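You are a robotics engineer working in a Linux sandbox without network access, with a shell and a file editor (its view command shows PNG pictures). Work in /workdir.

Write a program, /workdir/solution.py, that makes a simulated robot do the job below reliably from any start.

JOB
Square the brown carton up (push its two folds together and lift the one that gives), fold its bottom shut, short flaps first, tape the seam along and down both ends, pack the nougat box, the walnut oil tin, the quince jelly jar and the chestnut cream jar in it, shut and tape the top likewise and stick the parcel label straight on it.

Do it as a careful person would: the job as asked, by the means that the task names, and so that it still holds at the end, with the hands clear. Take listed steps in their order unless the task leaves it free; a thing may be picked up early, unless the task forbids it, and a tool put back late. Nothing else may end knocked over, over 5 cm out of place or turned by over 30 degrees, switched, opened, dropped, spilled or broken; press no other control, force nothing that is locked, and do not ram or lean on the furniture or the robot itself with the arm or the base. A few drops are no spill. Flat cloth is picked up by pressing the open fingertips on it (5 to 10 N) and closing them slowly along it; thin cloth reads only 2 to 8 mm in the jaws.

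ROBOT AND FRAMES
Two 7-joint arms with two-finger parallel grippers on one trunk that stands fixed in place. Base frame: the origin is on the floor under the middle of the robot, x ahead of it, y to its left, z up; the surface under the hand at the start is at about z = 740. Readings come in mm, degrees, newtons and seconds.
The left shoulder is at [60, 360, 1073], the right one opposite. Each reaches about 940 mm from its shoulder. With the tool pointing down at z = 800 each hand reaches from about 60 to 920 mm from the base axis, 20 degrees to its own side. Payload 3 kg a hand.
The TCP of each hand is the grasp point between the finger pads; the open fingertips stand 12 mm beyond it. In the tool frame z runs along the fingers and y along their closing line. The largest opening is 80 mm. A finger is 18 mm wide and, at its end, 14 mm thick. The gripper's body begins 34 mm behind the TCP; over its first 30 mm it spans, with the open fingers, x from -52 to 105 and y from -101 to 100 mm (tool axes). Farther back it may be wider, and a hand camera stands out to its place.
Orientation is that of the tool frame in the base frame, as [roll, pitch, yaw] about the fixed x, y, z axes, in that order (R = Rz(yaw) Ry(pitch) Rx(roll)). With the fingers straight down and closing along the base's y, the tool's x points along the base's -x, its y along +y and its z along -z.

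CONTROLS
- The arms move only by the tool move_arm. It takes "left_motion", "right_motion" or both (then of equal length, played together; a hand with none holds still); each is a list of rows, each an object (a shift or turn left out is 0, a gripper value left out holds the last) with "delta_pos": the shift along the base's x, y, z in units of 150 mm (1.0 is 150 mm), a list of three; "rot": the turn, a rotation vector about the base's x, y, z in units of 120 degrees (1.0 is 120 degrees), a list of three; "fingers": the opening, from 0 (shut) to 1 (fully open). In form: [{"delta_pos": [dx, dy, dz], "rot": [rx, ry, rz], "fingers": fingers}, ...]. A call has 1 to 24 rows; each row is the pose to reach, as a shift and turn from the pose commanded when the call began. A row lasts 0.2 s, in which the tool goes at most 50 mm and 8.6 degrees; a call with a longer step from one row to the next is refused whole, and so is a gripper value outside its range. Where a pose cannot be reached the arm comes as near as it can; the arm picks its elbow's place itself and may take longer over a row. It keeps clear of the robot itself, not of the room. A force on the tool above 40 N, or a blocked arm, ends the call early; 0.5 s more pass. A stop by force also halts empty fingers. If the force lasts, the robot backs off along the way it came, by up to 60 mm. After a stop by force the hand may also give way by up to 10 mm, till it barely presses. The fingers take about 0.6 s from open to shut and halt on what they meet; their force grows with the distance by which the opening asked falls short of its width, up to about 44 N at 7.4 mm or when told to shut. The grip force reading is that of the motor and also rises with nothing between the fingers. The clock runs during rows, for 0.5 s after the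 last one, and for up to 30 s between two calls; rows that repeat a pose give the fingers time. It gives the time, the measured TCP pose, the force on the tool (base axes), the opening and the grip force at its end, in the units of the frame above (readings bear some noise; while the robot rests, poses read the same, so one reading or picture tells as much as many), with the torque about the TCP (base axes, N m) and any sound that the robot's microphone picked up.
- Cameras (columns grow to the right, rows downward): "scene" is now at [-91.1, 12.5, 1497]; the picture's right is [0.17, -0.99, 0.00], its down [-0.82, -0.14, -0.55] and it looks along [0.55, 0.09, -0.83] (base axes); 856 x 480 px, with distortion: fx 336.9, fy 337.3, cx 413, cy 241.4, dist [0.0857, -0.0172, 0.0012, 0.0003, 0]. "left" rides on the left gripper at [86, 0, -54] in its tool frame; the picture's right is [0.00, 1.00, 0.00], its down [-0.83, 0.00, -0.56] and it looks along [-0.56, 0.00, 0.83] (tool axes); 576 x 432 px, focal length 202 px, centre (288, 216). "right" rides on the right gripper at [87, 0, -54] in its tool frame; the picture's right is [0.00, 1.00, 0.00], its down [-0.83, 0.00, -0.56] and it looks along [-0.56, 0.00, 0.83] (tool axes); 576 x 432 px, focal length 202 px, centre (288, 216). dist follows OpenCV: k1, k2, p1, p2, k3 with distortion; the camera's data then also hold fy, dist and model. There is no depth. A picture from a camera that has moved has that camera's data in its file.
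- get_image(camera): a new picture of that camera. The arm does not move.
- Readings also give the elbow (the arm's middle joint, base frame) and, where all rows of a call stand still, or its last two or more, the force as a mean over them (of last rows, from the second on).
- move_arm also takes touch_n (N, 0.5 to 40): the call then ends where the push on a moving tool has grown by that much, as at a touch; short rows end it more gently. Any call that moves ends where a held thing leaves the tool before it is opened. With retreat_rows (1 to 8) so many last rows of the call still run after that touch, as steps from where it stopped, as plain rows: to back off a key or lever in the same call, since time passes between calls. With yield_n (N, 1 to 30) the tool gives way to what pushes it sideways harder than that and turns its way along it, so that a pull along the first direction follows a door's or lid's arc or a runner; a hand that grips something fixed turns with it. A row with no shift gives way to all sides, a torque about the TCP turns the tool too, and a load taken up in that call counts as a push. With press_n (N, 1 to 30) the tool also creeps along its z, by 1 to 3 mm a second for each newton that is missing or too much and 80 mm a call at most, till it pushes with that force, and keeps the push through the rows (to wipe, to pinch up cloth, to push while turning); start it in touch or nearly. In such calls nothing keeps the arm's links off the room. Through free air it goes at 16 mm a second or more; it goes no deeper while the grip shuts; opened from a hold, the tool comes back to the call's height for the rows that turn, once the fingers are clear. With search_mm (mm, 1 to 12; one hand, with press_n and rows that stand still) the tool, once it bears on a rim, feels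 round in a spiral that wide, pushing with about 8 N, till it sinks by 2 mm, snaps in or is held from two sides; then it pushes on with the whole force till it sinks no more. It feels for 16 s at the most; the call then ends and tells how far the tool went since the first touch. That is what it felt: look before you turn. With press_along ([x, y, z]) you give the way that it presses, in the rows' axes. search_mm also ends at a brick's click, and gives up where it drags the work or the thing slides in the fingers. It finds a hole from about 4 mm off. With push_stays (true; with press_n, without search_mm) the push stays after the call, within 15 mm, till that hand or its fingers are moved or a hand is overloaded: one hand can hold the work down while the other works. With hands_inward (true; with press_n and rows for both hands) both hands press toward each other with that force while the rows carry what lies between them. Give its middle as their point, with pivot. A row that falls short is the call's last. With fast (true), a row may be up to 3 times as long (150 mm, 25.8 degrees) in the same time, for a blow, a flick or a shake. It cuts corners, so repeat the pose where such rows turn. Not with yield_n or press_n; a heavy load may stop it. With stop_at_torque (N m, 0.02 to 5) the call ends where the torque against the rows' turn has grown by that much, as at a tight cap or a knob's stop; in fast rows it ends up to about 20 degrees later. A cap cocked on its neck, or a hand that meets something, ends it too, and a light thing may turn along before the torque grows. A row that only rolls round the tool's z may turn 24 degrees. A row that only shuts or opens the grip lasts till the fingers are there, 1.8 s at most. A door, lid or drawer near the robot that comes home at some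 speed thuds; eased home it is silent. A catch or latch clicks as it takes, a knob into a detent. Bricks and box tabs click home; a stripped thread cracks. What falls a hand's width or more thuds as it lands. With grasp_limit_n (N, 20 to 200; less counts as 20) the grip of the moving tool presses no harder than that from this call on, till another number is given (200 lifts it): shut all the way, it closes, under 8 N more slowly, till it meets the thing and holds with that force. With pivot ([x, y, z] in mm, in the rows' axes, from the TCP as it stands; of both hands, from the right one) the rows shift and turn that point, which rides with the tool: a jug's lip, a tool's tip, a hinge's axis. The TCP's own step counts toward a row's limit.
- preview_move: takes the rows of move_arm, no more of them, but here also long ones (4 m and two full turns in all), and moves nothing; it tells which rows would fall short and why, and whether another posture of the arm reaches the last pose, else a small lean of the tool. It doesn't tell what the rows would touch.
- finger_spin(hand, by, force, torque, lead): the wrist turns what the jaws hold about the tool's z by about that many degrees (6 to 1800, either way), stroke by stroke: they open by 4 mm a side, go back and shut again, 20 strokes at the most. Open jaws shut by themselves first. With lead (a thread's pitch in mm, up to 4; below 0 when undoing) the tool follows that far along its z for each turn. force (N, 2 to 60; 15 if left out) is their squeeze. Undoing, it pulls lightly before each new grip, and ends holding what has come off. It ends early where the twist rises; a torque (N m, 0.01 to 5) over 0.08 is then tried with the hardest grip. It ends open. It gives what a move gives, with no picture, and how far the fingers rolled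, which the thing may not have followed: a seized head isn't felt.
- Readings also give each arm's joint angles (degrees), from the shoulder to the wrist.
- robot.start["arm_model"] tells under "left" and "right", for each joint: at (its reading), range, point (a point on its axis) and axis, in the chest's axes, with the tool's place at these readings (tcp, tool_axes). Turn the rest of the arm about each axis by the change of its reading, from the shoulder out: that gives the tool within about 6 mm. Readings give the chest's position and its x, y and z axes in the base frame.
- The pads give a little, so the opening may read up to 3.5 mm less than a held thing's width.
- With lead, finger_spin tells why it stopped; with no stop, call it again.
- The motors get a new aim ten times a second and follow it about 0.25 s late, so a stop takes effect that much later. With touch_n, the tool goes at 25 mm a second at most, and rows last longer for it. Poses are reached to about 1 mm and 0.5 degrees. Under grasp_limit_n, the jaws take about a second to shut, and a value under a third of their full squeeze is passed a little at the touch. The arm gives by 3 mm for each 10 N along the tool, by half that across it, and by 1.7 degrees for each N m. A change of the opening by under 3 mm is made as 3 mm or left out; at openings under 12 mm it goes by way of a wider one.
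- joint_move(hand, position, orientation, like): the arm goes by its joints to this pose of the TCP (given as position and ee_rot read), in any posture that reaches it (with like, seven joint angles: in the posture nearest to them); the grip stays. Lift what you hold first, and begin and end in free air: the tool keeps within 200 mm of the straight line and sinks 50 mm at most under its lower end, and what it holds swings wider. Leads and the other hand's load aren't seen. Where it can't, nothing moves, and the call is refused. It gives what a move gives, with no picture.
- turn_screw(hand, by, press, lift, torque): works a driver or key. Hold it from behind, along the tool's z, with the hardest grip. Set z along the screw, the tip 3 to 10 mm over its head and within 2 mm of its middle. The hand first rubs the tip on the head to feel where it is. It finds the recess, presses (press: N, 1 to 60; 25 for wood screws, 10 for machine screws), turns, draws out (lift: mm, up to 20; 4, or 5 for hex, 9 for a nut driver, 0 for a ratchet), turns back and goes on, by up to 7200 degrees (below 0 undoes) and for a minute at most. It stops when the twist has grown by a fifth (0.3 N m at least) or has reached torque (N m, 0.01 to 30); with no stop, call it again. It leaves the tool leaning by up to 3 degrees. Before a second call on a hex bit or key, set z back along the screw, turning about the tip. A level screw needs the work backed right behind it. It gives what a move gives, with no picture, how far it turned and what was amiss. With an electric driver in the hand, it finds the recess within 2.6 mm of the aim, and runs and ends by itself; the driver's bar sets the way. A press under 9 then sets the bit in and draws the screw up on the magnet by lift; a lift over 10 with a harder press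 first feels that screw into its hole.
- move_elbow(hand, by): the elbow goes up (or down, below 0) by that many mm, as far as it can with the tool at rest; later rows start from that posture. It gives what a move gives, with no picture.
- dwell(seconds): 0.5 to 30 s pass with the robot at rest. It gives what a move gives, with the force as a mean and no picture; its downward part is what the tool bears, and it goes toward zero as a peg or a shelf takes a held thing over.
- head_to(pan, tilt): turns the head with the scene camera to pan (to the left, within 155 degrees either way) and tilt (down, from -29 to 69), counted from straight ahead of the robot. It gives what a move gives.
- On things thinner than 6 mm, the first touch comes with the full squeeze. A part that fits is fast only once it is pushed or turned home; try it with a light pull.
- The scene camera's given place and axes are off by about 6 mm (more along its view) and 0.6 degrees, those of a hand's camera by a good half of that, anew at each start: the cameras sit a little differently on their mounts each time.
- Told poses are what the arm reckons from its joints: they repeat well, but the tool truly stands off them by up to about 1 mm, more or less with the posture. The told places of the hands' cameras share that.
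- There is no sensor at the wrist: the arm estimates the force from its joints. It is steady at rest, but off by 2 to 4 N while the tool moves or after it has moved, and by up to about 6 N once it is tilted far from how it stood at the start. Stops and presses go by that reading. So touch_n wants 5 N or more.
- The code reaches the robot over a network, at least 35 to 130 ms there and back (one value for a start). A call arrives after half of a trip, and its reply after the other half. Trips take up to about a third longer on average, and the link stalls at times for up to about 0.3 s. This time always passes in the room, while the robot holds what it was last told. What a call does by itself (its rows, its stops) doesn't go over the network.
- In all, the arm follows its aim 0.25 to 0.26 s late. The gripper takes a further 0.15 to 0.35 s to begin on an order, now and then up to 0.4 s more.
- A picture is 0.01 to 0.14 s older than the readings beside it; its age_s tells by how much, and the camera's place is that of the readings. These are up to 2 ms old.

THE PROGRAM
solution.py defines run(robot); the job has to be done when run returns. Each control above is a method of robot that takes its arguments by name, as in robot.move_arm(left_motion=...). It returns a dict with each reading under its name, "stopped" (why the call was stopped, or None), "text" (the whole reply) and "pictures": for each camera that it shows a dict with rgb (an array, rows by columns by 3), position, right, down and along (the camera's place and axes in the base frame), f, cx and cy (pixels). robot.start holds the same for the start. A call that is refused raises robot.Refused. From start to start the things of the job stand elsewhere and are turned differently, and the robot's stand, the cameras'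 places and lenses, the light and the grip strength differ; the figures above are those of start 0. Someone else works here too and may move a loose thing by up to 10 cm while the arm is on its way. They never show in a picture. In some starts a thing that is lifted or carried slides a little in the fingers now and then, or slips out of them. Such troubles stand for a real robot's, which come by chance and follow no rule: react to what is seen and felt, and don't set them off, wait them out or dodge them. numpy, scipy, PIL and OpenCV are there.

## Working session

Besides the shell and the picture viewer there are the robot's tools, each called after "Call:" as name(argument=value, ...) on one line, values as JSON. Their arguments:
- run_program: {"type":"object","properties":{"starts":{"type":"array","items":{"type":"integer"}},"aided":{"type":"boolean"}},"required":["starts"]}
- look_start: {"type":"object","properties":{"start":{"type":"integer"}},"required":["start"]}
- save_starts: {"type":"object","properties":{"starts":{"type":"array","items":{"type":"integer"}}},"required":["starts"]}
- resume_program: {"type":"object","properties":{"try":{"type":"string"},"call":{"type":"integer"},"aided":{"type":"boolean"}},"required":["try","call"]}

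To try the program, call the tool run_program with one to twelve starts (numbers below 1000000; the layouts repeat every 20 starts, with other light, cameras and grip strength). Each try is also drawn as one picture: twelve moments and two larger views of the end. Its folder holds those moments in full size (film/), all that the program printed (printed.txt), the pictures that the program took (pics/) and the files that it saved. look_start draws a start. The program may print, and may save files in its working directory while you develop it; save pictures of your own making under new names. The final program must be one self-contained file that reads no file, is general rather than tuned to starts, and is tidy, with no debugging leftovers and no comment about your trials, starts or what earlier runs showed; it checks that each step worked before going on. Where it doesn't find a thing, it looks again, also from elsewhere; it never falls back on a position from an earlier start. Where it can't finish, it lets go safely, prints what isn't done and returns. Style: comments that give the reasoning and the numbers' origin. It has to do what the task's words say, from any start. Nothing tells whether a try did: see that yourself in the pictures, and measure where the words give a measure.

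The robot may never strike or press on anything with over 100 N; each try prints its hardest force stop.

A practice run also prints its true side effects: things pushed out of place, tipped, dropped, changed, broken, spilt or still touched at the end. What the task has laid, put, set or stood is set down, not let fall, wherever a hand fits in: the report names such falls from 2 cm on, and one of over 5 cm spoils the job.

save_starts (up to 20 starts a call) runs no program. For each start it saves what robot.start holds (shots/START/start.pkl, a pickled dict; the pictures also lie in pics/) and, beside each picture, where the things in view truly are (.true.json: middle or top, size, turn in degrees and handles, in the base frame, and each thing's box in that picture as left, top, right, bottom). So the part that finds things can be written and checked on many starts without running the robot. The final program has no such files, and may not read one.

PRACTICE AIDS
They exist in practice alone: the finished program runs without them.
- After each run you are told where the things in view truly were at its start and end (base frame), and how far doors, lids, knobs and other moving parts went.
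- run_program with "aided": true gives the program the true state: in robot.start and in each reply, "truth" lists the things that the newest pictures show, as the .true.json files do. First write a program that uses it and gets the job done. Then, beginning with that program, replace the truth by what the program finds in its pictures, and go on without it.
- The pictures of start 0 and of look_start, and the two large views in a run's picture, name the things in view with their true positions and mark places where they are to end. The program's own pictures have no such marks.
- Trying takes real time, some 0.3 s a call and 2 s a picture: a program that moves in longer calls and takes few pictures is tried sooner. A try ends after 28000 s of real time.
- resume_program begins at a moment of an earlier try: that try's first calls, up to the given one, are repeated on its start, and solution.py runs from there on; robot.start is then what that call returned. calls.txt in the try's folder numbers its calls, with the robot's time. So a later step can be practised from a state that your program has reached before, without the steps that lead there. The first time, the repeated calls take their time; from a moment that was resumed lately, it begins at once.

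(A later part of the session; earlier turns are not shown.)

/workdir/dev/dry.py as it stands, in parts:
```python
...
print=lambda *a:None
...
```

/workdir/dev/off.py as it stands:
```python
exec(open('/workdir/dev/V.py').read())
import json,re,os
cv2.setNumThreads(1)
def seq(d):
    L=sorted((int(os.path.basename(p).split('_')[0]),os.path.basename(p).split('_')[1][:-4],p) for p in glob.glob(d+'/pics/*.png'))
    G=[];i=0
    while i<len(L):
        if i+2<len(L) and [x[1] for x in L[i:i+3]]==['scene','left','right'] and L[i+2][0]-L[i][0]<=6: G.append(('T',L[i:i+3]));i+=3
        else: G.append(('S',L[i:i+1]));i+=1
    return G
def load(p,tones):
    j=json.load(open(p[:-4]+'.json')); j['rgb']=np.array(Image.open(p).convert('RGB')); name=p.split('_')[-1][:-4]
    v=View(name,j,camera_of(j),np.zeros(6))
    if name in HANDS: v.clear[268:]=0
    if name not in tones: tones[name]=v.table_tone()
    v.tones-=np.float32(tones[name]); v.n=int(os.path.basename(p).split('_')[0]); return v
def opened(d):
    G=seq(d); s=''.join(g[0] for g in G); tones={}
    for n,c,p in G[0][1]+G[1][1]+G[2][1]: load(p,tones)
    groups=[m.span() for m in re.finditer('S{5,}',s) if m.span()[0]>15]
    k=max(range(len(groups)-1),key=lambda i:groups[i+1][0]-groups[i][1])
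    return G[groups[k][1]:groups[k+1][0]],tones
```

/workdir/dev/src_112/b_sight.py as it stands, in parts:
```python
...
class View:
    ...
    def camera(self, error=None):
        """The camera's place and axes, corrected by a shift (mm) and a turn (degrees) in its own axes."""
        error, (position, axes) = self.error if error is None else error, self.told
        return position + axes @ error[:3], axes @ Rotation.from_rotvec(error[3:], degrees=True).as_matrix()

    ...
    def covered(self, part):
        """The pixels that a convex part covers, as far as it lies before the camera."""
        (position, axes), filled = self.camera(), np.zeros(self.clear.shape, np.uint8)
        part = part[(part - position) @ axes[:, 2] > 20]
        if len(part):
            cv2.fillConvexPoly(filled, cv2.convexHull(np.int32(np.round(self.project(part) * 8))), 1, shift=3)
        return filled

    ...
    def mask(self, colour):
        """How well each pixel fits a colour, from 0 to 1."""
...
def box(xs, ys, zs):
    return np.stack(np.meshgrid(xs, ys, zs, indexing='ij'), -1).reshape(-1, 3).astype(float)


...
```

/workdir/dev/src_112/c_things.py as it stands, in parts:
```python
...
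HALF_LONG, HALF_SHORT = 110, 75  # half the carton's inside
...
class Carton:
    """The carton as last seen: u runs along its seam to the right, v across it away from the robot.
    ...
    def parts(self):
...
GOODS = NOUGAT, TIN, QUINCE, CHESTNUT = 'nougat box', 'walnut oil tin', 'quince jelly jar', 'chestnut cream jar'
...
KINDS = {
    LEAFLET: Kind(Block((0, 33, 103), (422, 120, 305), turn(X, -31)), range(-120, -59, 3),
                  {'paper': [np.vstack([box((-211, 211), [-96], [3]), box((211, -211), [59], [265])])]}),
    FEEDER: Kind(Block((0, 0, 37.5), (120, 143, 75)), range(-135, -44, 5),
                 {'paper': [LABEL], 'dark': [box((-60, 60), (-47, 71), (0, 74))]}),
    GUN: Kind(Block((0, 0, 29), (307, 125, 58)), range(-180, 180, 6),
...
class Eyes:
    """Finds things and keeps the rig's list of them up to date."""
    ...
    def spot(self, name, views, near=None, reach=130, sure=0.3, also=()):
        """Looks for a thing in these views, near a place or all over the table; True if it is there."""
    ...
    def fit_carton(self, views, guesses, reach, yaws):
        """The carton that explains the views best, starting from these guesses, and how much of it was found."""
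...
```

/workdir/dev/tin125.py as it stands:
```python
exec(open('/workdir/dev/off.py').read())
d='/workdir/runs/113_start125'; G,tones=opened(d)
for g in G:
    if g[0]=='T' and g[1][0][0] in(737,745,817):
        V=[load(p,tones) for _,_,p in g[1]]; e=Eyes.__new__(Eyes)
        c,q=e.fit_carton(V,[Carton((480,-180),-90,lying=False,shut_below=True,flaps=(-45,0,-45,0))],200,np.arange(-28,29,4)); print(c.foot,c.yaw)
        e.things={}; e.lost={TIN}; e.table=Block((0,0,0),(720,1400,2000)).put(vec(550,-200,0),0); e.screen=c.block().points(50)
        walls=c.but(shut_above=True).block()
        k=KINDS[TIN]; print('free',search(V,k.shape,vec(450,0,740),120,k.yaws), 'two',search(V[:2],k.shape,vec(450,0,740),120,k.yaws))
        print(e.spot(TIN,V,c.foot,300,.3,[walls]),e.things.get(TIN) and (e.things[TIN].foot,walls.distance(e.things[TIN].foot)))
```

```bash
cd /workdir; sed -n 1,150p src/b_sight.py | grep -v '^$' | sed -n 1,112p; sed -n 299,315p src/c_things.py
```

```text
# ------------------------------------------------------------------------------------------------------- sight
# A thing is found by its outline: its shape is a list of convex parts (arrays of corners), its colour a box in
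# (log red/green, log blue/green, log green), counted from the table's colour so that light and cast drop out.
# The last number says how far from the box a colour still counts in part.
ANY = (-9, 9)
COLOURS = {
    'table': [((-0.08, 0.06), (-0.08, 0.1), (-0.45, 0.3), 0.2)],
    'card': [((0.25, 0.45), (-0.65, -0.3), ANY, 0.36), ((0.4, 0.62), (-1.4, -0.6), ANY, 0.36)],     # bare or taped
    'tape': [((0.4, 0.85), (-1.4, -0.55), ANY, 0.3)],
    'red': [((0.9, 2.5), (-0.6, 0.2), ANY, 0.7)],
    'red lid': [((0.9, 2.5), (-0.6, 0.2), (-1.1, 9), 0.7), ((0.3, 0.9), (-0.12, 0.2), (-0.3, 9), 0.2)],  # or glare
    'yellow': [((0.12, 0.32), (-1.1, -0.55), (-0.1, 9), 0.4)],
    'green': [((-0.9, -0.18), (-1.3, -0.35), ANY, 0.35)],
    'warm': [((0.1, 2.5), (-2, -0.15), ANY, 0.2)],          # a jar's jam, lid and label
    'paper': [((0.0, 0.2), (-0.25, 0.0), (0.4, 9), 0.35)],
    'dark': [((-0.15, 0.12), (-0.15, 0.25), (-9, -0.65), 0.4)],
}
def turned_away(pixels):
    """A part with four corners is a single face: it shows only from the side on which they run anticlockwise."""
    return len(pixels) == 4 and cv2.contourArea(np.float32(pixels), oriented=True) > 0
class View:
    """A picture, freed of distortion, with its camera."""
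    def __init__(self, name, picture, told, error):
        self.name, self.told, self.error = name, told, error
        self.focal, self.centre = vec(picture['f'], picture.get('fy', picture['f'])), vec(picture['cx'], picture['cy'])
        rgb = np.asarray(picture['rgb'], np.float32)
        if 'dist' in picture:
            lens = np.array([[self.focal[0], 0, self.centre[0]], [0, self.focal[1], self.centre[1]], [0, 0, 1]])
            rgb = cv2.undistort(rgb, lens, vec(*picture['dist']))
        self.clear = (rgb.max(2) > 0).astype(np.float32)
        logs = np.log(cv2.GaussianBlur(rgb, (0, 0), 0.7) + 4)
        self.tones = np.dstack([logs[..., 0] - logs[..., 1], logs[..., 2] - logs[..., 1], logs[..., 1]])
        self.masks = {}
    def camera(self, error=None):
        """The camera's place and axes, corrected by a shift (mm) and a turn (degrees) in its own axes."""
        error, (position, axes) = self.error if error is None else error, self.told
        return position + axes @ error[:3], axes @ Rotation.from_rotvec(error[3:], degrees=True).as_matrix()
    def project(self, points, error=None):
        position, axes = self.camera(error)
        seen = (points - position) @ axes
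        return seen[..., :2] / np.maximum(seen[..., 2:], 10) * self.focal + self.centre - 0.5
    def covered(self, part):
        """The pixels that a convex part covers, as far as it lies before the camera."""
        (position, axes), filled = self.camera(), np.zeros(self.clear.shape, np.uint8)
        part = part[(part - position) @ axes[:, 2] > 20]
        if len(part):
            cv2.fillConvexPoly(filled, cv2.convexHull(np.int32(np.round(self.project(part) * 8))), 1, shift=3)
        return filled
    def hide(self, parts):
        """Marks what lies behind these parts of the robot as unknown."""
        position, axes = self.camera()
        for part in parts:
            if ((part - position) @ axes[:, 2]).min() > 20:
                self.clear *= 1 - self.covered(part)
    def sample(self, image, pixels):
        return cv2.remap(image, pixels.astype(np.float32), None, cv2.INTER_LINEAR)
    def table_tone(self):
        """The table is the coolest colour in the stretch that it covers wherever it stands."""
        pixels = self.project(Plan(vec(700, -100, TABLE), (200, 550), 10).points)
        tones = self.sample(self.tones, pixels)[self.sample(self.clear, pixels) > 0.99]
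        tones = tones[tones[:, 2] > np.median(tones[:, 2]) - 0.4]
        warmth = tones[:, 0] - tones[:, 1]
        return np.median(tones[warmth < np.percentile(warmth, 40)], 0)
    def mask(self, colour):
        """How well each pixel fits a colour, from 0 to 1."""
        if colour not in self.masks:
            fits = []
            for *box, soft in COLOURS[colour]:
                low, high = np.float32(box).T
                off = np.linalg.norm(self.tones - np.clip(self.tones, low, high), axis=2)
                fits.append(np.clip(1 - off / soft, 0, 1))
            self.masks[colour] = np.max(fits, 0)
        return self.masks[colour]
    def edges(self, colour, pixels, parts, reach):
        """Where the picture has a colour's edge near the outline of projected parts.
        Gives the outline's points as mixes of the parts' corners, their outward normals, and how many pixels
        out the edge lies (nan where there is none).
        """
        firsts = np.cumsum([0] + [len(part) for part in parts])
        filled, mixes, normals = np.zeros(self.clear.shape, np.uint8), [], []
        for first, last in zip(firsts, firsts[1:]):
            if turned_away(pixels[first:last]):
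                continue
            hull = first + cv2.convexHull(np.float32(pixels[first:last]), returnPoints=False)[:, 0]
            cv2.fillConvexPoly(filled, np.int32(np.round(pixels[hull] * 8)), 1, shift=3)
            for a, b in zip(hull, np.roll(hull, -1)):
                side = pixels[b] - pixels[a]
                count = min(int(np.linalg.norm(side) / 3 + 0.7), 60)
                for share in (np.arange(count) + 0.5) / max(count, 1):
                    mixes.append(np.zeros(len(pixels)))
                    mixes[-1][[a, b]] = 1 - share, share
                    normals.append(unit([side[1], -side[0]]))
        mixes, normals = np.reshape(mixes, (-1, len(pixels))), np.reshape(normals, (-1, 2))
        steps = np.arange(-reach - 2, reach + 2.1, 0.5)
        lines = (mixes @ pixels)[:, None] + normals[:, None] * steps[:, None]
        if not len(lines):
            return mixes, normals, np.zeros(0)
        outer = self.sample(filled, lines)[:, (steps >= 1.5) & (steps <= 3)].max(1) == 0
        use = outer & (self.sample(self.clear, lines).min(1) > 0.99)
        profiles = self.sample(self.mask(colour), lines)[use]
        drop = profiles[:, :-8] - profiles[:, 8:]           # over 2 pixels to either side
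        slope = np.maximum(profiles[:, 3:-5] - profiles[:, 5:-3], 0)
        best = np.argmax((drop + slope) * (1 - 0.4 * np.abs(steps[4:-4]) / reach), 1)
        weights = slope ** 2 * (np.abs(np.arange(drop.shape[1]) - best[:, None]) <= 4)
        offsets = weights @ steps[4:-4] / (weights.sum(1) + 1e-9)
        return mixes[use], normals[use], np.where(drop[np.arange(len(best)), best] > 0.35, offsets, np.nan)
    def agreement(self, colour, parts):
        """How many more pixels of this colour than of others the parts cover."""
        filled = np.max([self.covered(part) for part in parts], 0)
        return np.clip((self.mask(colour)[filled * self.clear > 0.5] - 0.5) / 0.15, -1, 1).sum()
    def contrast(self, start, end):
        """How much of a line shows as a step in brightness, from 0 to 1; a step by a quarter counts in full."""
    @staticmethod
    def taped(views, start, end, across):
        """True if tape shows along a line on the carton: it is much less blue than the card beside it."""
        points = np.linspace(start, end, 15)[:, None] + np.outer((-50, -9, 9, 50), across)
        seen = np.zeros(len(points), bool)
        for view in views:
            pixels = view.project(points)
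            blue = view.sample(view.tones[..., 1], pixels)
            less = blue[:, [0, 3]].mean(1) - blue[:, 1:3].mean(1)
            seen |= (less > 0.18) & (view.sample(view.clear, pixels).min(1) > 0.99)
            note('    tape', view.name, np.round(np.percentile(less, [0, 20, 50, 100]) * 100), view.sample(view.clear, pixels).min(1).mean().round(1))
        return seen.mean() > 0.75

    def survey(self):
        """Finds everything and learns from that how the cameras sit on their mounts; gives the flat carton."""
        self.rig.park(*HANDS)
        self.rig.call('head_to', pan=-12, tilt=52)          # at the middle of the arms' common reach
```

```bash
cd /workdir; cat > dev/inside.py <<'E'
exec(open('/workdir/dev/off.py').read())
from multiprocessing import Pool
def one(d):
    G,tones=opened(d); s=''.join(g[0] for g in G); first=s.index('S'); last=max(i for i in range(len(s)) if s[i]=='S' and 'TTTT' in s[i:]); e=Eyes.__new__(Eyes); out=[]; c=None
    for g in G[first-1:last+2]:
        if g[0]=='S': continue
        V=[load(p,tones) for _,_,p in g[1]]
        if c is None: c,q=e.fit_carton(V,[Carton((500,-240),-90,lying=False,shut_below=True,flaps=(-45,0,-45,0))],250,np.arange(-28,29,4))
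        out.append([p for _,_,p in g[1]])
    return d,(c.foot,c.yaw),tones,out
with Pool(2) as p: R=p.map(one,sorted(glob.glob('/workdir/runs/11[23]_start*')),1)
pickle.dump(R,open('/workdir/dev/inside.pkl','wb'))
E
timeout 570 python3 dev/inside.py; ls -la dev/inside.pkl
```

```text
-rw-r--r-- 1 agent agent 30877 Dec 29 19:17 dev/inside.pkl
```

```bash
cd /workdir; cat > dev/inside2.py <<'E'
exec(open('/workdir/dev/off.py').read())
from multiprocessing import Pool
R=pickle.load(open('/workdir/dev/inside.pkl','rb'))
def area(v,c,name):
    mouth=box((-HALF_LONG,HALF_LONG),(-HALF_SHORT,HALF_SHORT),[47])@c.axes.T+c.middle
    m=np.uint8(v.mask(next(iter(KINDS[name].shape)))*v.covered(mouth)>LEVEL)
    m=cv2.morphologyEx(m,cv2.MORPH_OPEN,np.ones((3,3),np.uint8))
    p,ax=v.camera(); return m.sum()*((c.middle-p)@ax[:,2]/v.focal[0])**2
LEVEL=float(sys.argv[1])
def one(r):
    d,(foot,yaw),tones,T=r; c=Carton(foot,yaw,lying=False,shut_below=True); out=[]
    for t in T:
        V=[load(p,tones) for p in t]; out.append([max(area(v,c,n) for v in V) for n in GOODS])
    return d[-3:],np.array(out)
with Pool(2) as p:
    for d,A in p.imap(one,R): print(d,' | '.join(' '.join('%d'%(x/100) for x in a) for a in A.T))
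E
python3 dev/inside2.py 0.7
```

```text
108 0 0 5 0 0 0 | 0 0 0 0 0 0 | 0 0 0 0 27 25 | 0 0 0 0 0 14
109 0 0 10 7 0 1 5 1 | 0 0 0 5 0 4 5 4 | 0 0 0 0 0 23 25 24 | 0 0 0 0 0 0 0 9
110 0 10 8 6 6 | 0 0 4 5 4 | 0 0 0 25 25 | 0 0 0 0 15
111 0 9 6 7 1 1 | 0 0 4 3 1 3 | 0 0 0 24 23 24 | 0 0 0 1 1 12
113 0 0 1 1 0 0 | 0 0 0 5 5 5 | 0 0 0 0 24 25 | 0 0 0 0 0 9
116 0 0 9 10 8 8 | 0 0 0 7 7 7 | 0 0 0 0 24 24 | 0 0 0 0 0 16
117 0 11 10 9 9 | 0 0 11 10 9 | 0 0 0 23 25 | 0 0 1 1 18
118 0 0 0 7 7 6 6 | 0 0 0 0 5 5 5 | 0 0 0 0 0 26 26 | 0 0 0 0 0 0 8
123 0 9 6 0 0 | 0 0 7 5 4 | 0 0 0 24 24 | 0 0 0 0 2
134 0 0 0 0 0 0 0 | 0 0 0 10 4 3 3 | 0 0 0 0 21 21 21 | 0 0 0 0 0 0 15
135 0 0 0 7 2 4 0 | 0 0 0 0 15 16 16 | 0 0 0 0 0 23 22 | 0 0 0 0 0 0 15
139 0 0 11 11 9 9 7 6 7 | 0 0 0 0 8 7 8 8 7 | 0 0 0 0 0 0 28 28 27 | 0 0 0 0 0 0 0 0 16
120 0 0 9 8 8 8 | 0 0 0 13 11 11 | 0 0 0 0 22 21 | 0 0 0 0 0 16
121 0 0 7 4 2 4 | 0 0 0 10 9 9 | 0 0 0 0 28 28 | 0 0 0 0 0 14
122 0 8 6 6 4 | 0 0 11 10 11 | 0 0 0 25 26 | 0 0 0 0 15
124 0 0 0 10 8 9 6 | 0 0 0 0 9 9 9 | 0 0 0 0 0 23 24 | 0 0 0 0 0 0 15
125 0 0 0 0 0 0 0 | 0 0 0 0 0 0 0 | 0 0 0 0 20 23 18 | 0 0 0 0 0 0 14
126 0 0 10 10 6 8 | 0 0 0 4 2 3 | 0 0 0 0 26 27 | 0 0 0 0 0 15
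127 0 12 13 12 9 | 0 0 5 4 5 | 0 0 0 24 24 | 0 0 0 0 16
132 0 0 11 9 10 8 7 7 | 0 0 0 0 10 10 10 9 | 0 0 0 0 0 25 24 25 | 0 0 0 0 0 0 0 17
150 0 8 8 9 7 | 0 0 5 5 4 | 0 0 0 26 25 | 0 0 0 0 15
153 0 0 7 6 9 6 | 0 0 0 10 10 11 | 0 0 0 0 25 23 | 0 0 0 0 4 0
155 0 0 4 2 0 0 | 0 0 0 3 2 4 | 0 0 0 0 23 25 | 0 0 0 2 1 11
159 0 0 0 9 10 8 12 7 7 5 | 0 0 0 0 0 7 7 7 7 7 | 0 0 0 0 0 0 0 27 27 27 | 0 0 0 0 0 0 0 0 0 16
```

```bash
cd /workdir; cat > dev/inside3.py <<'E'
exec(open('/workdir/dev/off.py').read())
from multiprocessing import Pool
R=pickle.load(open('/workdir/dev/inside.pkl','rb'))
def rel(v,c):
    mouth=v.covered(box((-HALF_LONG+6,HALF_LONG-6),(-HALF_SHORT+6,HALF_SHORT-6),[47])@c.axes.T+c.middle)*v.clear>0
    t=cv2.blur(v.tones,(3,3))[mouth]; p,ax=v.camera()
    return t-np.median(t,0),((c.middle-p)@ax[:,2]/v.focal[0])**2
def one(r):
    d,(foot,yaw),tones,T=r; c=Carton(foot,yaw,lying=False,shut_below=True)
    return d[-3:],[[rel(load(p,tones),c) for p in t] for t in T]
with Pool(2) as p: D=p.map(one,R)
pickle.dump(D,open('/tmp/rel.pkl','wb'))
im=np.zeros((400,800,3),np.uint8)
for k,i in enumerate((0,-1)):
    t=np.vstack([v[0] for d,T in D for v in T[i]])
    H=np.histogram2d(t[:,1],t[:,0],bins=400,range=[[-1.2,1.2],[-1.2,1.2]])[0]; im[:,400*k:400*k+400]=np.clip(np.log1p(H)*50,0,255)[::-1,:,None]
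for a in range(0,800,100): im[::8,a]=(0,255,255)
for a in range(0,400,100): im[a,::8]=(0,255,255)
cv2.imwrite('/workdir/v/a.png',im)
E
python3 dev/inside3.py
```

```text
(no output)
```

View /workdir/v/a.png

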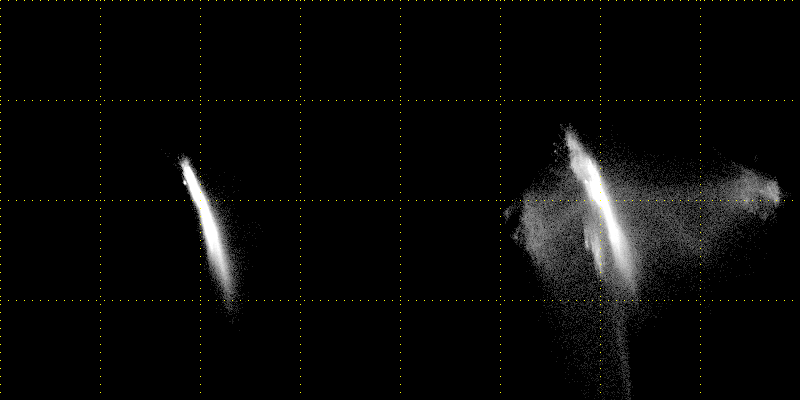

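```bash
cd /workdir; cat > dev/inside4.py <<'E'
import pickle,numpy as np
D=pickle.load(open('/tmp/rel.pkl','rb'))
B=[((-0.4,-0.07),(0.15,0.7),(0.3,9)),((-9,-0.22),(-9,0.2),(-9,9)),((0.5,9),(-0.3,9),(-9,9)),((-0.2,0.03),(-0.7,-0.1),(0.25,9))]
for d,T in D:
    A=np.array([[max(np.all((t>np.array(b)[:,0])&(t<np.array(b)[:,1]),1).sum()*s for t,s in tri) for b in B] for tri in T])
    print(d,' | '.join(' '.join('%d'%(x/100) for x in a) for a in A.T))
E
python3 dev/inside4.py
```

```text
108 5 10 28 28 29 25 | 0 0 0 14 14 13 | 0 0 0 0 24 24 | 0 0 0 0 0 16
109 23 17 15 24 59 41 32 18 | 0 0 0 15 14 14 14 13 | 0 0 0 0 0 22 22 22 | 0 0 0 0 0 0 0 16
110 14 32 34 30 27 | 0 0 13 14 12 | 0 0 0 24 24 | 0 0 0 0 18
111 14 36 50 40 39 31 | 0 0 12 12 11 11 | 0 0 0 23 22 22 | 0 0 1 1 1 15
113 28 30 43 42 42 25 | 0 0 0 11 11 10 | 0 0 0 0 24 25 | 0 0 0 0 0 17
116 0 0 11 15 15 17 | 0 0 0 13 13 13 | 0 0 0 0 23 23 | 0 0 0 0 2 16
117 2 19 21 21 20 | 0 0 14 15 14 | 0 0 0 25 24 | 0 0 0 0 17
118 7 10 10 39 35 34 34 | 0 0 0 0 14 13 13 | 0 0 0 0 0 25 25 | 0 0 0 0 0 0 16
123 11 15 32 32 25 | 0 0 13 13 12 | 0 0 0 24 23 | 0 0 0 0 16
134 8 6 27 32 28 27 26 | 0 0 0 18 12 12 12 | 0 0 0 0 23 23 23 | 0 0 0 0 0 0 16
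135 35 37 36 48 38 34 22 | 0 0 0 0 21 23 22 | 0 0 0 0 0 24 23 | 0 0 0 0 0 0 15
139 0 0 20 20 20 21 19 20 20 | 0 0 0 0 14 14 14 14 13 | 0 0 0 0 0 0 25 24 25 | 0 0 0 0 0 0 0 0 18
120 14 58 19 87 91 24 | 0 0 0 19 17 16 | 0 0 0 0 23 24 | 0 0 0 0 1 20
121 5 5 26 30 28 31 | 0 0 0 16 16 16 | 0 0 0 0 27 27 | 0 0 0 0 0 18
122 0 25 30 28 27 | 0 8 18 16 17 | 0 0 0 25 25 | 0 0 0 0 19
124 10 5 8 19 29 24 29 | 0 0 0 0 14 15 14 | 0 0 0 0 0 23 25 | 0 0 0 0 0 0 19
125 3 17 21 14 18 17 26 | 0 0 0 0 0 0 0 | 0 0 0 0 22 22 23 | 0 1 0 0 0 1 17
126 0 1 18 27 26 22 | 0 0 0 10 9 9 | 0 0 0 0 25 25 | 0 0 0 0 0 15
127 0 14 22 32 26 | 0 0 11 11 10 | 0 0 0 23 23 | 0 0 0 0 17
132 8 13 18 20 31 26 27 21 | 0 0 0 0 17 16 17 16 | 0 0 0 0 0 24 25 24 | 0 0 0 0 0 0 0 17
150 8 26 26 24 24 | 0 0 12 13 11 | 0 0 0 24 24 | 0 0 0 1 17
153 0 0 16 17 15 15 | 0 0 0 15 15 15 | 0 0 0 0 24 24 | 0 0 0 0 0 1
155 28 27 20 18 18 14 | 0 0 0 12 14 13 | 0 0 0 0 23 24 | 0 0 0 0 0 14
159 3 1 3 25 26 28 28 24 24 21 | 0 0 0 0 0 13 14 14 14 13 | 0 0 0 0 0 0 0 25 24 25 | 0 0 0 0 0 0 0 0 0 17
```

```bash
cd /workdir; cat dev/drybeside.py | cut -c1-200; cat dev/dd; cat >> dev/tin125.py <<'E'
        note=print
        import inspect
        for near in (c.foot,None):
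            for s in (.6,.5,.42,.36,.3):
                e.things={}
                if e.spot(TIN,V,near,300,s,[walls]): print('near' if near is not None else 'narrowed',s,e.things[TIN].foot.round()); break
E
python3 dev/tin125.py | grep -E "^(near|narr)"
```

```text
"""goods dropped beside the open carton: can they be packed? drybeside.py seed count"""
exec(open('/workdir/dev/dry.py').read().split('for n in map(int')[0])
rng=np.random.default_rng(int(sys.argv[1]))
for it in range(int(sys.argv[2])):
    n=int(rng.integers(20)); S.update(L=LAY[n],tape={1:0,-1:0},label=0,drawn=0,things={}); OUT.clear(); d=Dry(n); t=time.time()
    r=Counted(d); r.first=d.start; job=Job(r); S['job']=job; job.survey(); job.choose_station()
    c=job.carton=Carton(job.station,-90+rng.normal(0,3),False,shut_below=True,flaps=(-46,-2,-47,-2))
    k=int(rng.integers(4)); name=GOODS[k]
    for g in GOODS[:k]: del job.things[g]
    while True:
        st=int(k>1 and rng.random()<.4); th=STANCES[name][st].body.put(c.foot-c.u*rng.uniform(120,190)+c.v*rng.uniform(-130,130),rng.uniform(-180,180),st)
        gap=c.but(shut_above=True).block().distance(th.points(10)).min()
        if gap>1 and job.eyes.table.distance(th.foot)<-30 and all(o.distance(th.points(10)).min()>1 for m,o in job.things.items() if m!=name): break
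    job.things[name]=th; OUT.clear(); d.hits.clear()
    try: job.achieve('pack',lambda c:name not in job.things,lambda c:job.stow(c,name),tries=5); res='ok'
    except Trouble as e: res='FAIL'
    sys.stdout.write('%s L%d %s st%d gap %.0f at %s yaw %.0f (%.0fs): %s %s\n'%(res,n,name[:6],st,gap,(turn(Z,-c.yaw)@(th.foot-c.foot))[:2].round(),wrap(th.yaw-c.yaw),time.time()-t,'; '.join(o.strip()
#!/bin/bash
cd /workdir; dev/rs; export OMP_NUM_THREADS=1; a=(); b=(); i=0; for s in "$@"; do if ((i++%2)); then b+=($s); else a+=($s); fi; done
(python3 dev/dry.py ${a[@]} > /tmp/d1 2>&1 & python3 dev/dry.py ${b[@]} > /tmp/d2 2>&1; wait); cat /tmp/d1 /tmp/d2 | grep -v "^  " | sed "s, table;,;,; s,  *, ,g; s, | HITS {},,; s,\. , ,g" | cut -c1-420
near 0.36 [ 409. -217.  740.]
narrowed 0.5 [ 409. -216.  740.]
near 0.3 [ 409. -218.  740.]
narrowed 0.5 [ 410. -216.  740.]
near 0.3 [ 408. -218.  740.]
narrowed 0.5 [ 409. -217.  740.]
```

```bash
cd /workdir; python3 - <<'E'
s=open('dev/inside3.py').read()
s=s.replace("mouth=v.covered(box((-HALF_LONG+6,HALF_LONG-6),(-HALF_SHORT+6,HALF_SHORT-6),[47])@c.axes.T+c.middle)*v.clear>0","mouth=v.covered(box((-100,100),(-65,65),[47])@c.axes.T+c.middle)*v.clear>cv2.dilate(np.max([v.covered(p) for p in c.parts()[1::3]],0),np.ones((9,9)))")
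s=s.replace("shut_below=True)","shut_below=True,flaps=(-47,0,-47,0))").replace("cv2.blur(v.tones,(3,3))","v.tones")
open('dev/inside3.py','w').write(s)
E
python3 dev/inside3.py 2>&1 | tail -2; sed -i 's/^B=.*/B=[((-0.4,-0.05),(0.15,0.7),(0.5,9)),((-9,-0.28),(-9,0.2),(-9,9)),((0.5,9),(-0.3,9),(-9,9)),((-0.2,0.03),(-0.7,-0.1),(0.25,9))]/' dev/inside4.py; python3 dev/inside4.py
```

```text
108 0 0 15 15 15 16 | 0 0 0 10 12 11 | 0 0 0 0 24 23 | 0 0 0 0 0 14
109 7 7 24 19 16 18 19 18 | 0 0 0 10 10 11 11 10 | 0 0 0 0 0 21 21 21 | 0 0 0 0 0 0 0 16
110 5 18 16 15 15 | 0 0 10 9 9 | 0 0 0 23 24 | 0 0 1 1 14
111 0 13 12 12 12 12 | 0 0 8 9 8 8 | 0 0 0 22 21 21 | 0 0 1 1 1 15
113 9 9 21 17 18 18 | 0 0 0 5 5 5 | 0 0 0 0 24 24 | 0 0 0 0 0 16
116 16 19 28 18 18 21 | 0 0 0 12 12 11 | 0 0 0 0 23 23 | 0 0 0 1 1 14
117 18 14 15 16 13 | 0 0 12 14 13 | 0 0 0 24 23 | 0 0 0 0 15
118 2 3 3 21 17 17 18 | 0 0 0 0 11 12 11 | 0 0 0 0 0 24 24 | 0 0 0 0 1 1 13
123 9 29 17 17 17 | 0 0 11 11 10 | 0 0 0 23 22 | 0 0 1 1 14
134 0 2 14 14 15 15 15 | 0 0 0 17 11 11 11 | 0 0 0 0 23 22 23 | 0 0 0 0 0 0 15
135 21 20 19 30 22 22 20 | 0 0 0 0 16 18 18 | 0 0 0 0 0 23 23 | 0 0 0 0 0 0 15
139 19 19 24 18 14 15 17 18 18 | 0 0 0 0 9 10 11 10 10 | 0 0 0 0 0 0 24 24 24 | 0 0 0 0 1 1 1 1 15
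120 14 8 18 17 17 16 | 0 0 0 16 15 14 | 0 0 0 0 23 23 | 0 0 0 1 1 15
121 0 0 17 20 18 19 | 0 0 0 14 14 14 | 0 0 0 0 26 26 | 0 0 0 1 0 20
122 18 30 23 23 21 | 0 2 12 12 12 | 0 0 0 24 24 | 0 0 0 0 13
124 18 15 13 22 17 17 16 | 0 0 0 0 9 10 10 | 0 0 0 0 0 23 24 | 0 0 0 0 1 0 14
125 0 14 14 15 16 14 15 | 0 0 0 0 0 0 0 | 0 0 0 0 22 22 22 | 0 0 0 0 0 0 16
126 8 10 27 31 32 29 | 0 0 0 8 8 7 | 0 0 0 0 24 24 | 0 0 0 0 0 17
127 15 23 21 21 20 | 0 0 6 7 7 | 0 0 0 22 22 | 0 0 0 0 13
132 12 12 17 20 13 13 14 13 | 0 0 0 0 12 12 12 12 | 0 0 0 0 0 23 24 23 | 0 0 0 0 0 0 0 15
150 4 21 18 18 17 | 0 0 10 10 10 | 0 0 0 23 23 | 0 0 0 1 13
153 0 0 17 18 14 12 | 0 0 0 14 14 14 | 0 0 0 0 25 24 | 0 0 0 0 0 0
155 11 11 22 15 15 13 | 0 0 0 10 12 11 | 0 0 0 0 22 23 | 0 0 0 0 1 16
159 22 20 21 24 25 21 21 23 20 21 | 0 0 0 0 0 10 10 10 10 9 | 0 0 0 0 0 0 0 24 23 24 | 0 0 0 0 0 1 1 1 1 15
```

```bash
cd /workdir; cat > dev/inside5.py <<'E'
exec(open('/workdir/dev/off.py').read())
from multiprocessing import Pool
R=pickle.load(open('/workdir/dev/inside.pkl','rb'))
B=[((-0.4,-0.03),(0.1,0.7),(0.4,9)),((-9,-0.25),(-9,0.2),(-9,9)),((0.5,9),(-0.3,9),(-9,9)),((-0.2,0.03),(-0.7,-0.1),(0.25,9))]
def areas(v,c):
    mouth,low=(v.covered(box((-100,100),(-65,65),z)@c.axes.T+c.middle) for z in ([47],(-45,-10)))
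    t=v.tones[mouth*low*v.clear>np.max([v.covered(p) for p in c.parts()[1::3]],0)]
    if len(t)<50: return [0]*4
    t=t-np.median(t,0); p,ax=v.camera(); s=((c.middle-p)@ax[:,2]/v.focal[0])**2
    return [np.all((t>np.array(b)[:,0])&(t<np.array(b)[:,1]),1).sum()*s for b in B]
def one(r):
    d,(foot,yaw),tones,T=r; c=Carton(foot,yaw,lying=False,shut_below=True,flaps=(-47,0,-47,0))
    return d[-3:],np.array([np.max([areas(load(p,tones),c) for p in t],0) for t in T])
with Pool(2) as p:
    for d,A in p.imap(one,R): print(d,' | '.join(' '.join('%d'%(x/100) for x in a) for a in A.T))
E
python3 dev/inside5.py
```

```text
108 3 1 22 21 24 23 | 0 0 0 12 12 11 | 0 0 0 0 20 20 | 0 0 0 0 0 16
109 2 1 23 25 24 25 25 23 | 0 0 0 13 12 13 13 12 | 0 0 0 0 0 19 20 19 | 0 0 0 0 0 0 0 16
110 6 17 23 21 20 | 0 0 8 12 12 | 0 0 0 21 22 | 0 0 0 0 16
111 3 20 21 21 20 22 | 0 0 8 11 10 10 | 0 0 0 21 21 21 | 0 0 1 1 1 15
113 0 0 16 21 21 21 | 0 0 0 8 9 8 | 0 0 0 0 23 24 | 0 0 0 0 0 17
116 6 7 16 24 24 22 | 0 0 0 9 12 11 | 0 0 0 0 21 21 | 0 0 0 0 0 14
117 1 14 15 25 25 | 0 0 9 10 10 | 0 0 0 20 20 | 0 0 0 0 16
118 0 0 0 23 24 24 24 | 0 0 0 0 10 12 11 | 0 0 0 0 0 22 22 | 0 0 0 0 0 0 16
123 4 21 24 25 24 | 0 0 9 10 9 | 0 0 0 21 21 | 0 0 0 1 15
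134 9 12 22 22 22 21 23 | 0 0 0 16 12 12 12 | 0 0 0 0 21 21 21 | 0 0 0 0 0 0 15
135 0 1 0 18 17 22 22 | 0 0 0 0 17 19 19 | 0 0 0 0 0 22 22 | 0 0 0 0 0 0 15
139 0 0 14 14 15 15 21 21 20 | 0 0 0 0 10 10 13 13 12 | 0 0 0 0 0 0 22 22 22 | 0 0 0 0 0 0 1 1 15
120 13 10 22 23 23 19 | 0 0 0 16 16 15 | 0 0 0 0 22 22 | 0 0 0 0 0 17
121 45 43 24 27 34 33 | 0 0 0 13 14 13 | 0 0 0 0 25 24 | 0 0 0 0 0 20
122 6 15 23 23 18 | 0 5 13 14 16 | 0 0 0 22 22 | 0 0 0 0 18
124 15 12 11 15 24 24 22 | 0 0 0 0 9 13 13 | 0 0 0 0 0 22 22 | 0 0 0 0 0 1 16
125 0 21 22 21 26 27 28 | 0 0 0 0 0 0 0 | 0 0 0 0 21 21 22 | 0 0 0 0 0 0 19
126 4 5 21 29 29 20 | 0 0 0 8 8 8 | 0 0 0 0 21 21 | 0 0 0 0 0 11
127 14 18 28 29 25 | 0 0 9 9 9 | 0 0 0 21 21 | 0 0 0 0 13
132 16 14 11 11 18 22 23 21 | 0 0 0 0 13 14 15 14 | 0 0 0 0 0 22 22 22 | 0 0 0 0 0 0 0 15
150 30 21 27 24 21 | 0 0 8 10 9 | 0 0 0 21 21 | 0 0 0 0 15
153 3 2 33 29 23 22 | 0 0 0 11 11 11 | 0 0 0 0 25 24 | 0 0 1 0 0 2
155 0 0 22 26 24 20 | 0 0 0 9 10 9 | 0 0 0 0 20 21 | 2 1 1 1 1 15
159 0 0 0 13 13 14 14 18 17 17 | 0 0 0 0 0 9 9 12 12 11 | 0 0 0 0 0 0 0 23 22 23 | 0 0 0 0 0 0 0 1 1 17
```

```bash
cd /workdir; cat > dev/inside6.py <<'E'
exec(open('/workdir/dev/off.py').read())
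from multiprocessing import Pool
R=pickle.load(open('/workdir/dev/inside.pkl','rb'))
def pix(v,c):
    mouth=v.covered(box((-100,100),(-65,65),[47])@c.axes.T+c.middle)*v.clear>0
    fl=np.max([v.covered(p) for p in c.parts()[1::3]],0)*v.clear>0
    p,ax=v.camera(); return cv2.blur(v.tones,(3,3))[mouth],np.median(v.tones[fl],0),((c.middle-p)@ax[:,2]/v.focal[0])**2
def one(r):
    d,(foot,yaw),tones,T=r; c=Carton(foot,yaw,lying=False,shut_below=True,flaps=(-47,0,-47,0))
    return d[-3:],[[pix(load(p,tones),c) for p in t] for t in T]
with Pool(2) as p: D=p.map(one,R)
pickle.dump(D,open('/tmp/rel2.pkl','wb'))
for th in (-0.04,-0.07,-0.1):
  for bb in (0.08,0.12,0.16):
    f=lambda tri:max((((t-m)[:,0]<th)&((t-m)[:,1]>bb)).sum()*s for t,m,s in tri)/100
    a=np.array([(f(T[0]),f(T[-4])) for d,T in D]); print(th,bb,np.sort(a[:,0])[-4:].round(),np.sort(a[:,1])[:6].round())
for bb in (-.4,-.36,-.32,-.28):
    f=lambda tri:max((t[:,1]>bb).sum()*s for t,m,s in tri)/100
    a=np.array([(f(T[0]),f(T[-4])) for d,T in D]); print('abs',bb,np.sort(a[:,0])[-4:].round(),np.sort(a[:,1])[:6].round())
E
python3 dev/inside6.py
```

```text
-0.04 0.08 [ 74.  86.  92. 104.] [13. 16. 16. 17. 23. 24.]
-0.04 0.12 [ 52.  65.  89. 100.] [ 8.  9. 12. 14. 15. 17.]
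-0.04 0.16 [14. 48. 58. 79.] [ 1.  3.  3.  3.  5. 10.]
-0.07 0.08 [ 8. 28. 41. 61.] [11. 13. 13. 14. 15. 16.]
-0.07 0.12 [ 8. 28. 41. 61.] [ 8.  9. 12. 13. 13. 14.]
-0.07 0.16 [ 6. 28. 35. 58.] [ 1.  3.  3.  3.  5. 10.]
-0.1 0.08 [0. 0. 0. 3.] [ 2.  5.  7.  7. 11. 11.]
-0.1 0.12 [0. 0. 0. 3.] [ 2.  4.  6.  7. 11. 11.]
-0.1 0.16 [0. 0. 0. 3.] [1. 1. 1. 3. 5. 9.]
abs -0.4 [239. 244. 248. 253.] [179. 200. 210. 215. 216. 221.]
abs -0.36 [221. 221. 227. 242.] [122. 126. 149. 155. 156. 160.]
abs -0.32 [174. 176. 182. 188.] [ 69.  88.  88.  90.  95. 111.]
abs -0.28 [78. 79. 85. 93.] [19. 22. 22. 22. 23. 30.]
```

```bash
cd /workdir; cat > dev/inside7.py <<'E'
import pickle,numpy as np,itertools
D=pickle.load(open('/tmp/rel2.pkl','rb'))
def ar(tri,b): b=np.array(b); return max(np.all((t-m>b[:,0])&(t-m<b[:,1]),1).sum()*s for t,m,s in tri)/100
def show(b,before,after,skip=()):
    a=np.array([(ar(T[before],b),ar(T[after],b)) for d,T in D if d not in skip]); print(b,np.sort(a[:,0])[-3:].round(),np.sort(a[:,1])[:4].round())
for r in (-.15,-.2,-.25):
    b=((-9,r),(-9,0),(-9,9)); a=np.array([(max(ar(t,b) for t in T[:2]),ar(T[-1],b)) for d,T in D if d!='125']); print(b,np.sort(a[:,0])[-3:].round(),np.sort(a[:,1])[:4].round())
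show(((.6,9),(-9,9),(-9,9)),1,-1)
for r,bb,g in itertools.product((0.03,.08,.12),(-.2,-.3),(-.6,-9)): show(((-.15,r),(-.9,bb),(g,9)),-2,-1)
E
python3 dev/inside7.py
```

```text
((-9, -0.15), (-9, 0), (-9, 9)) [0. 0. 0.] [10. 11. 11. 14.]
((-9, -0.2), (-9, 0), (-9, 9)) [0. 0. 0.] [ 9. 10. 10. 12.]
((-9, -0.25), (-9, 0), (-9, 9)) [0. 0. 0.] [8. 9. 9. 9.]
((0.6, 9), (-9, 9), (-9, 9)) [0. 0. 0.] [21. 22. 22. 22.]
((-0.15, 0.03), (-0.9, -0.2), (-0.6, 9)) [3. 3. 4.] [ 5. 11. 17. 17.]
((-0.15, 0.03), (-0.9, -0.2), (-9, 9)) [6. 7. 8.] [11. 14. 19. 20.]
((-0.15, 0.03), (-0.9, -0.3), (-0.6, 9)) [3. 3. 4.] [ 1.  9. 10. 11.]
((-0.15, 0.03), (-0.9, -0.3), (-9, 9)) [5. 5. 5.] [ 5. 10. 11. 12.]
((-0.15, 0.08), (-0.9, -0.2), (-0.6, 9)) [18. 20. 30.] [ 6. 20. 21. 22.]
((-0.15, 0.08), (-0.9, -0.2), (-9, 9)) [49. 52. 64.] [15. 27. 28. 30.]
((-0.15, 0.08), (-0.9, -0.3), (-0.6, 9)) [3. 4. 4.] [ 2. 11. 12. 13.]
((-0.15, 0.08), (-0.9, -0.3), (-9, 9)) [7. 8. 9.] [ 6. 12. 17. 17.]
((-0.15, 0.12), (-0.9, -0.2), (-0.6, 9)) [33. 34. 36.] [ 6. 22. 23. 23.]
((-0.15, 0.12), (-0.9, -0.2), (-9, 9)) [ 96. 101. 101.] [34. 42. 45. 46.]
((-0.15, 0.12), (-0.9, -0.3), (-0.6, 9)) [ 4.  7. 20.] [ 2. 12. 12. 14.]
((-0.15, 0.12), (-0.9, -0.3), (-9, 9)) [37. 60. 66.] [13. 14. 19. 23.]
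```

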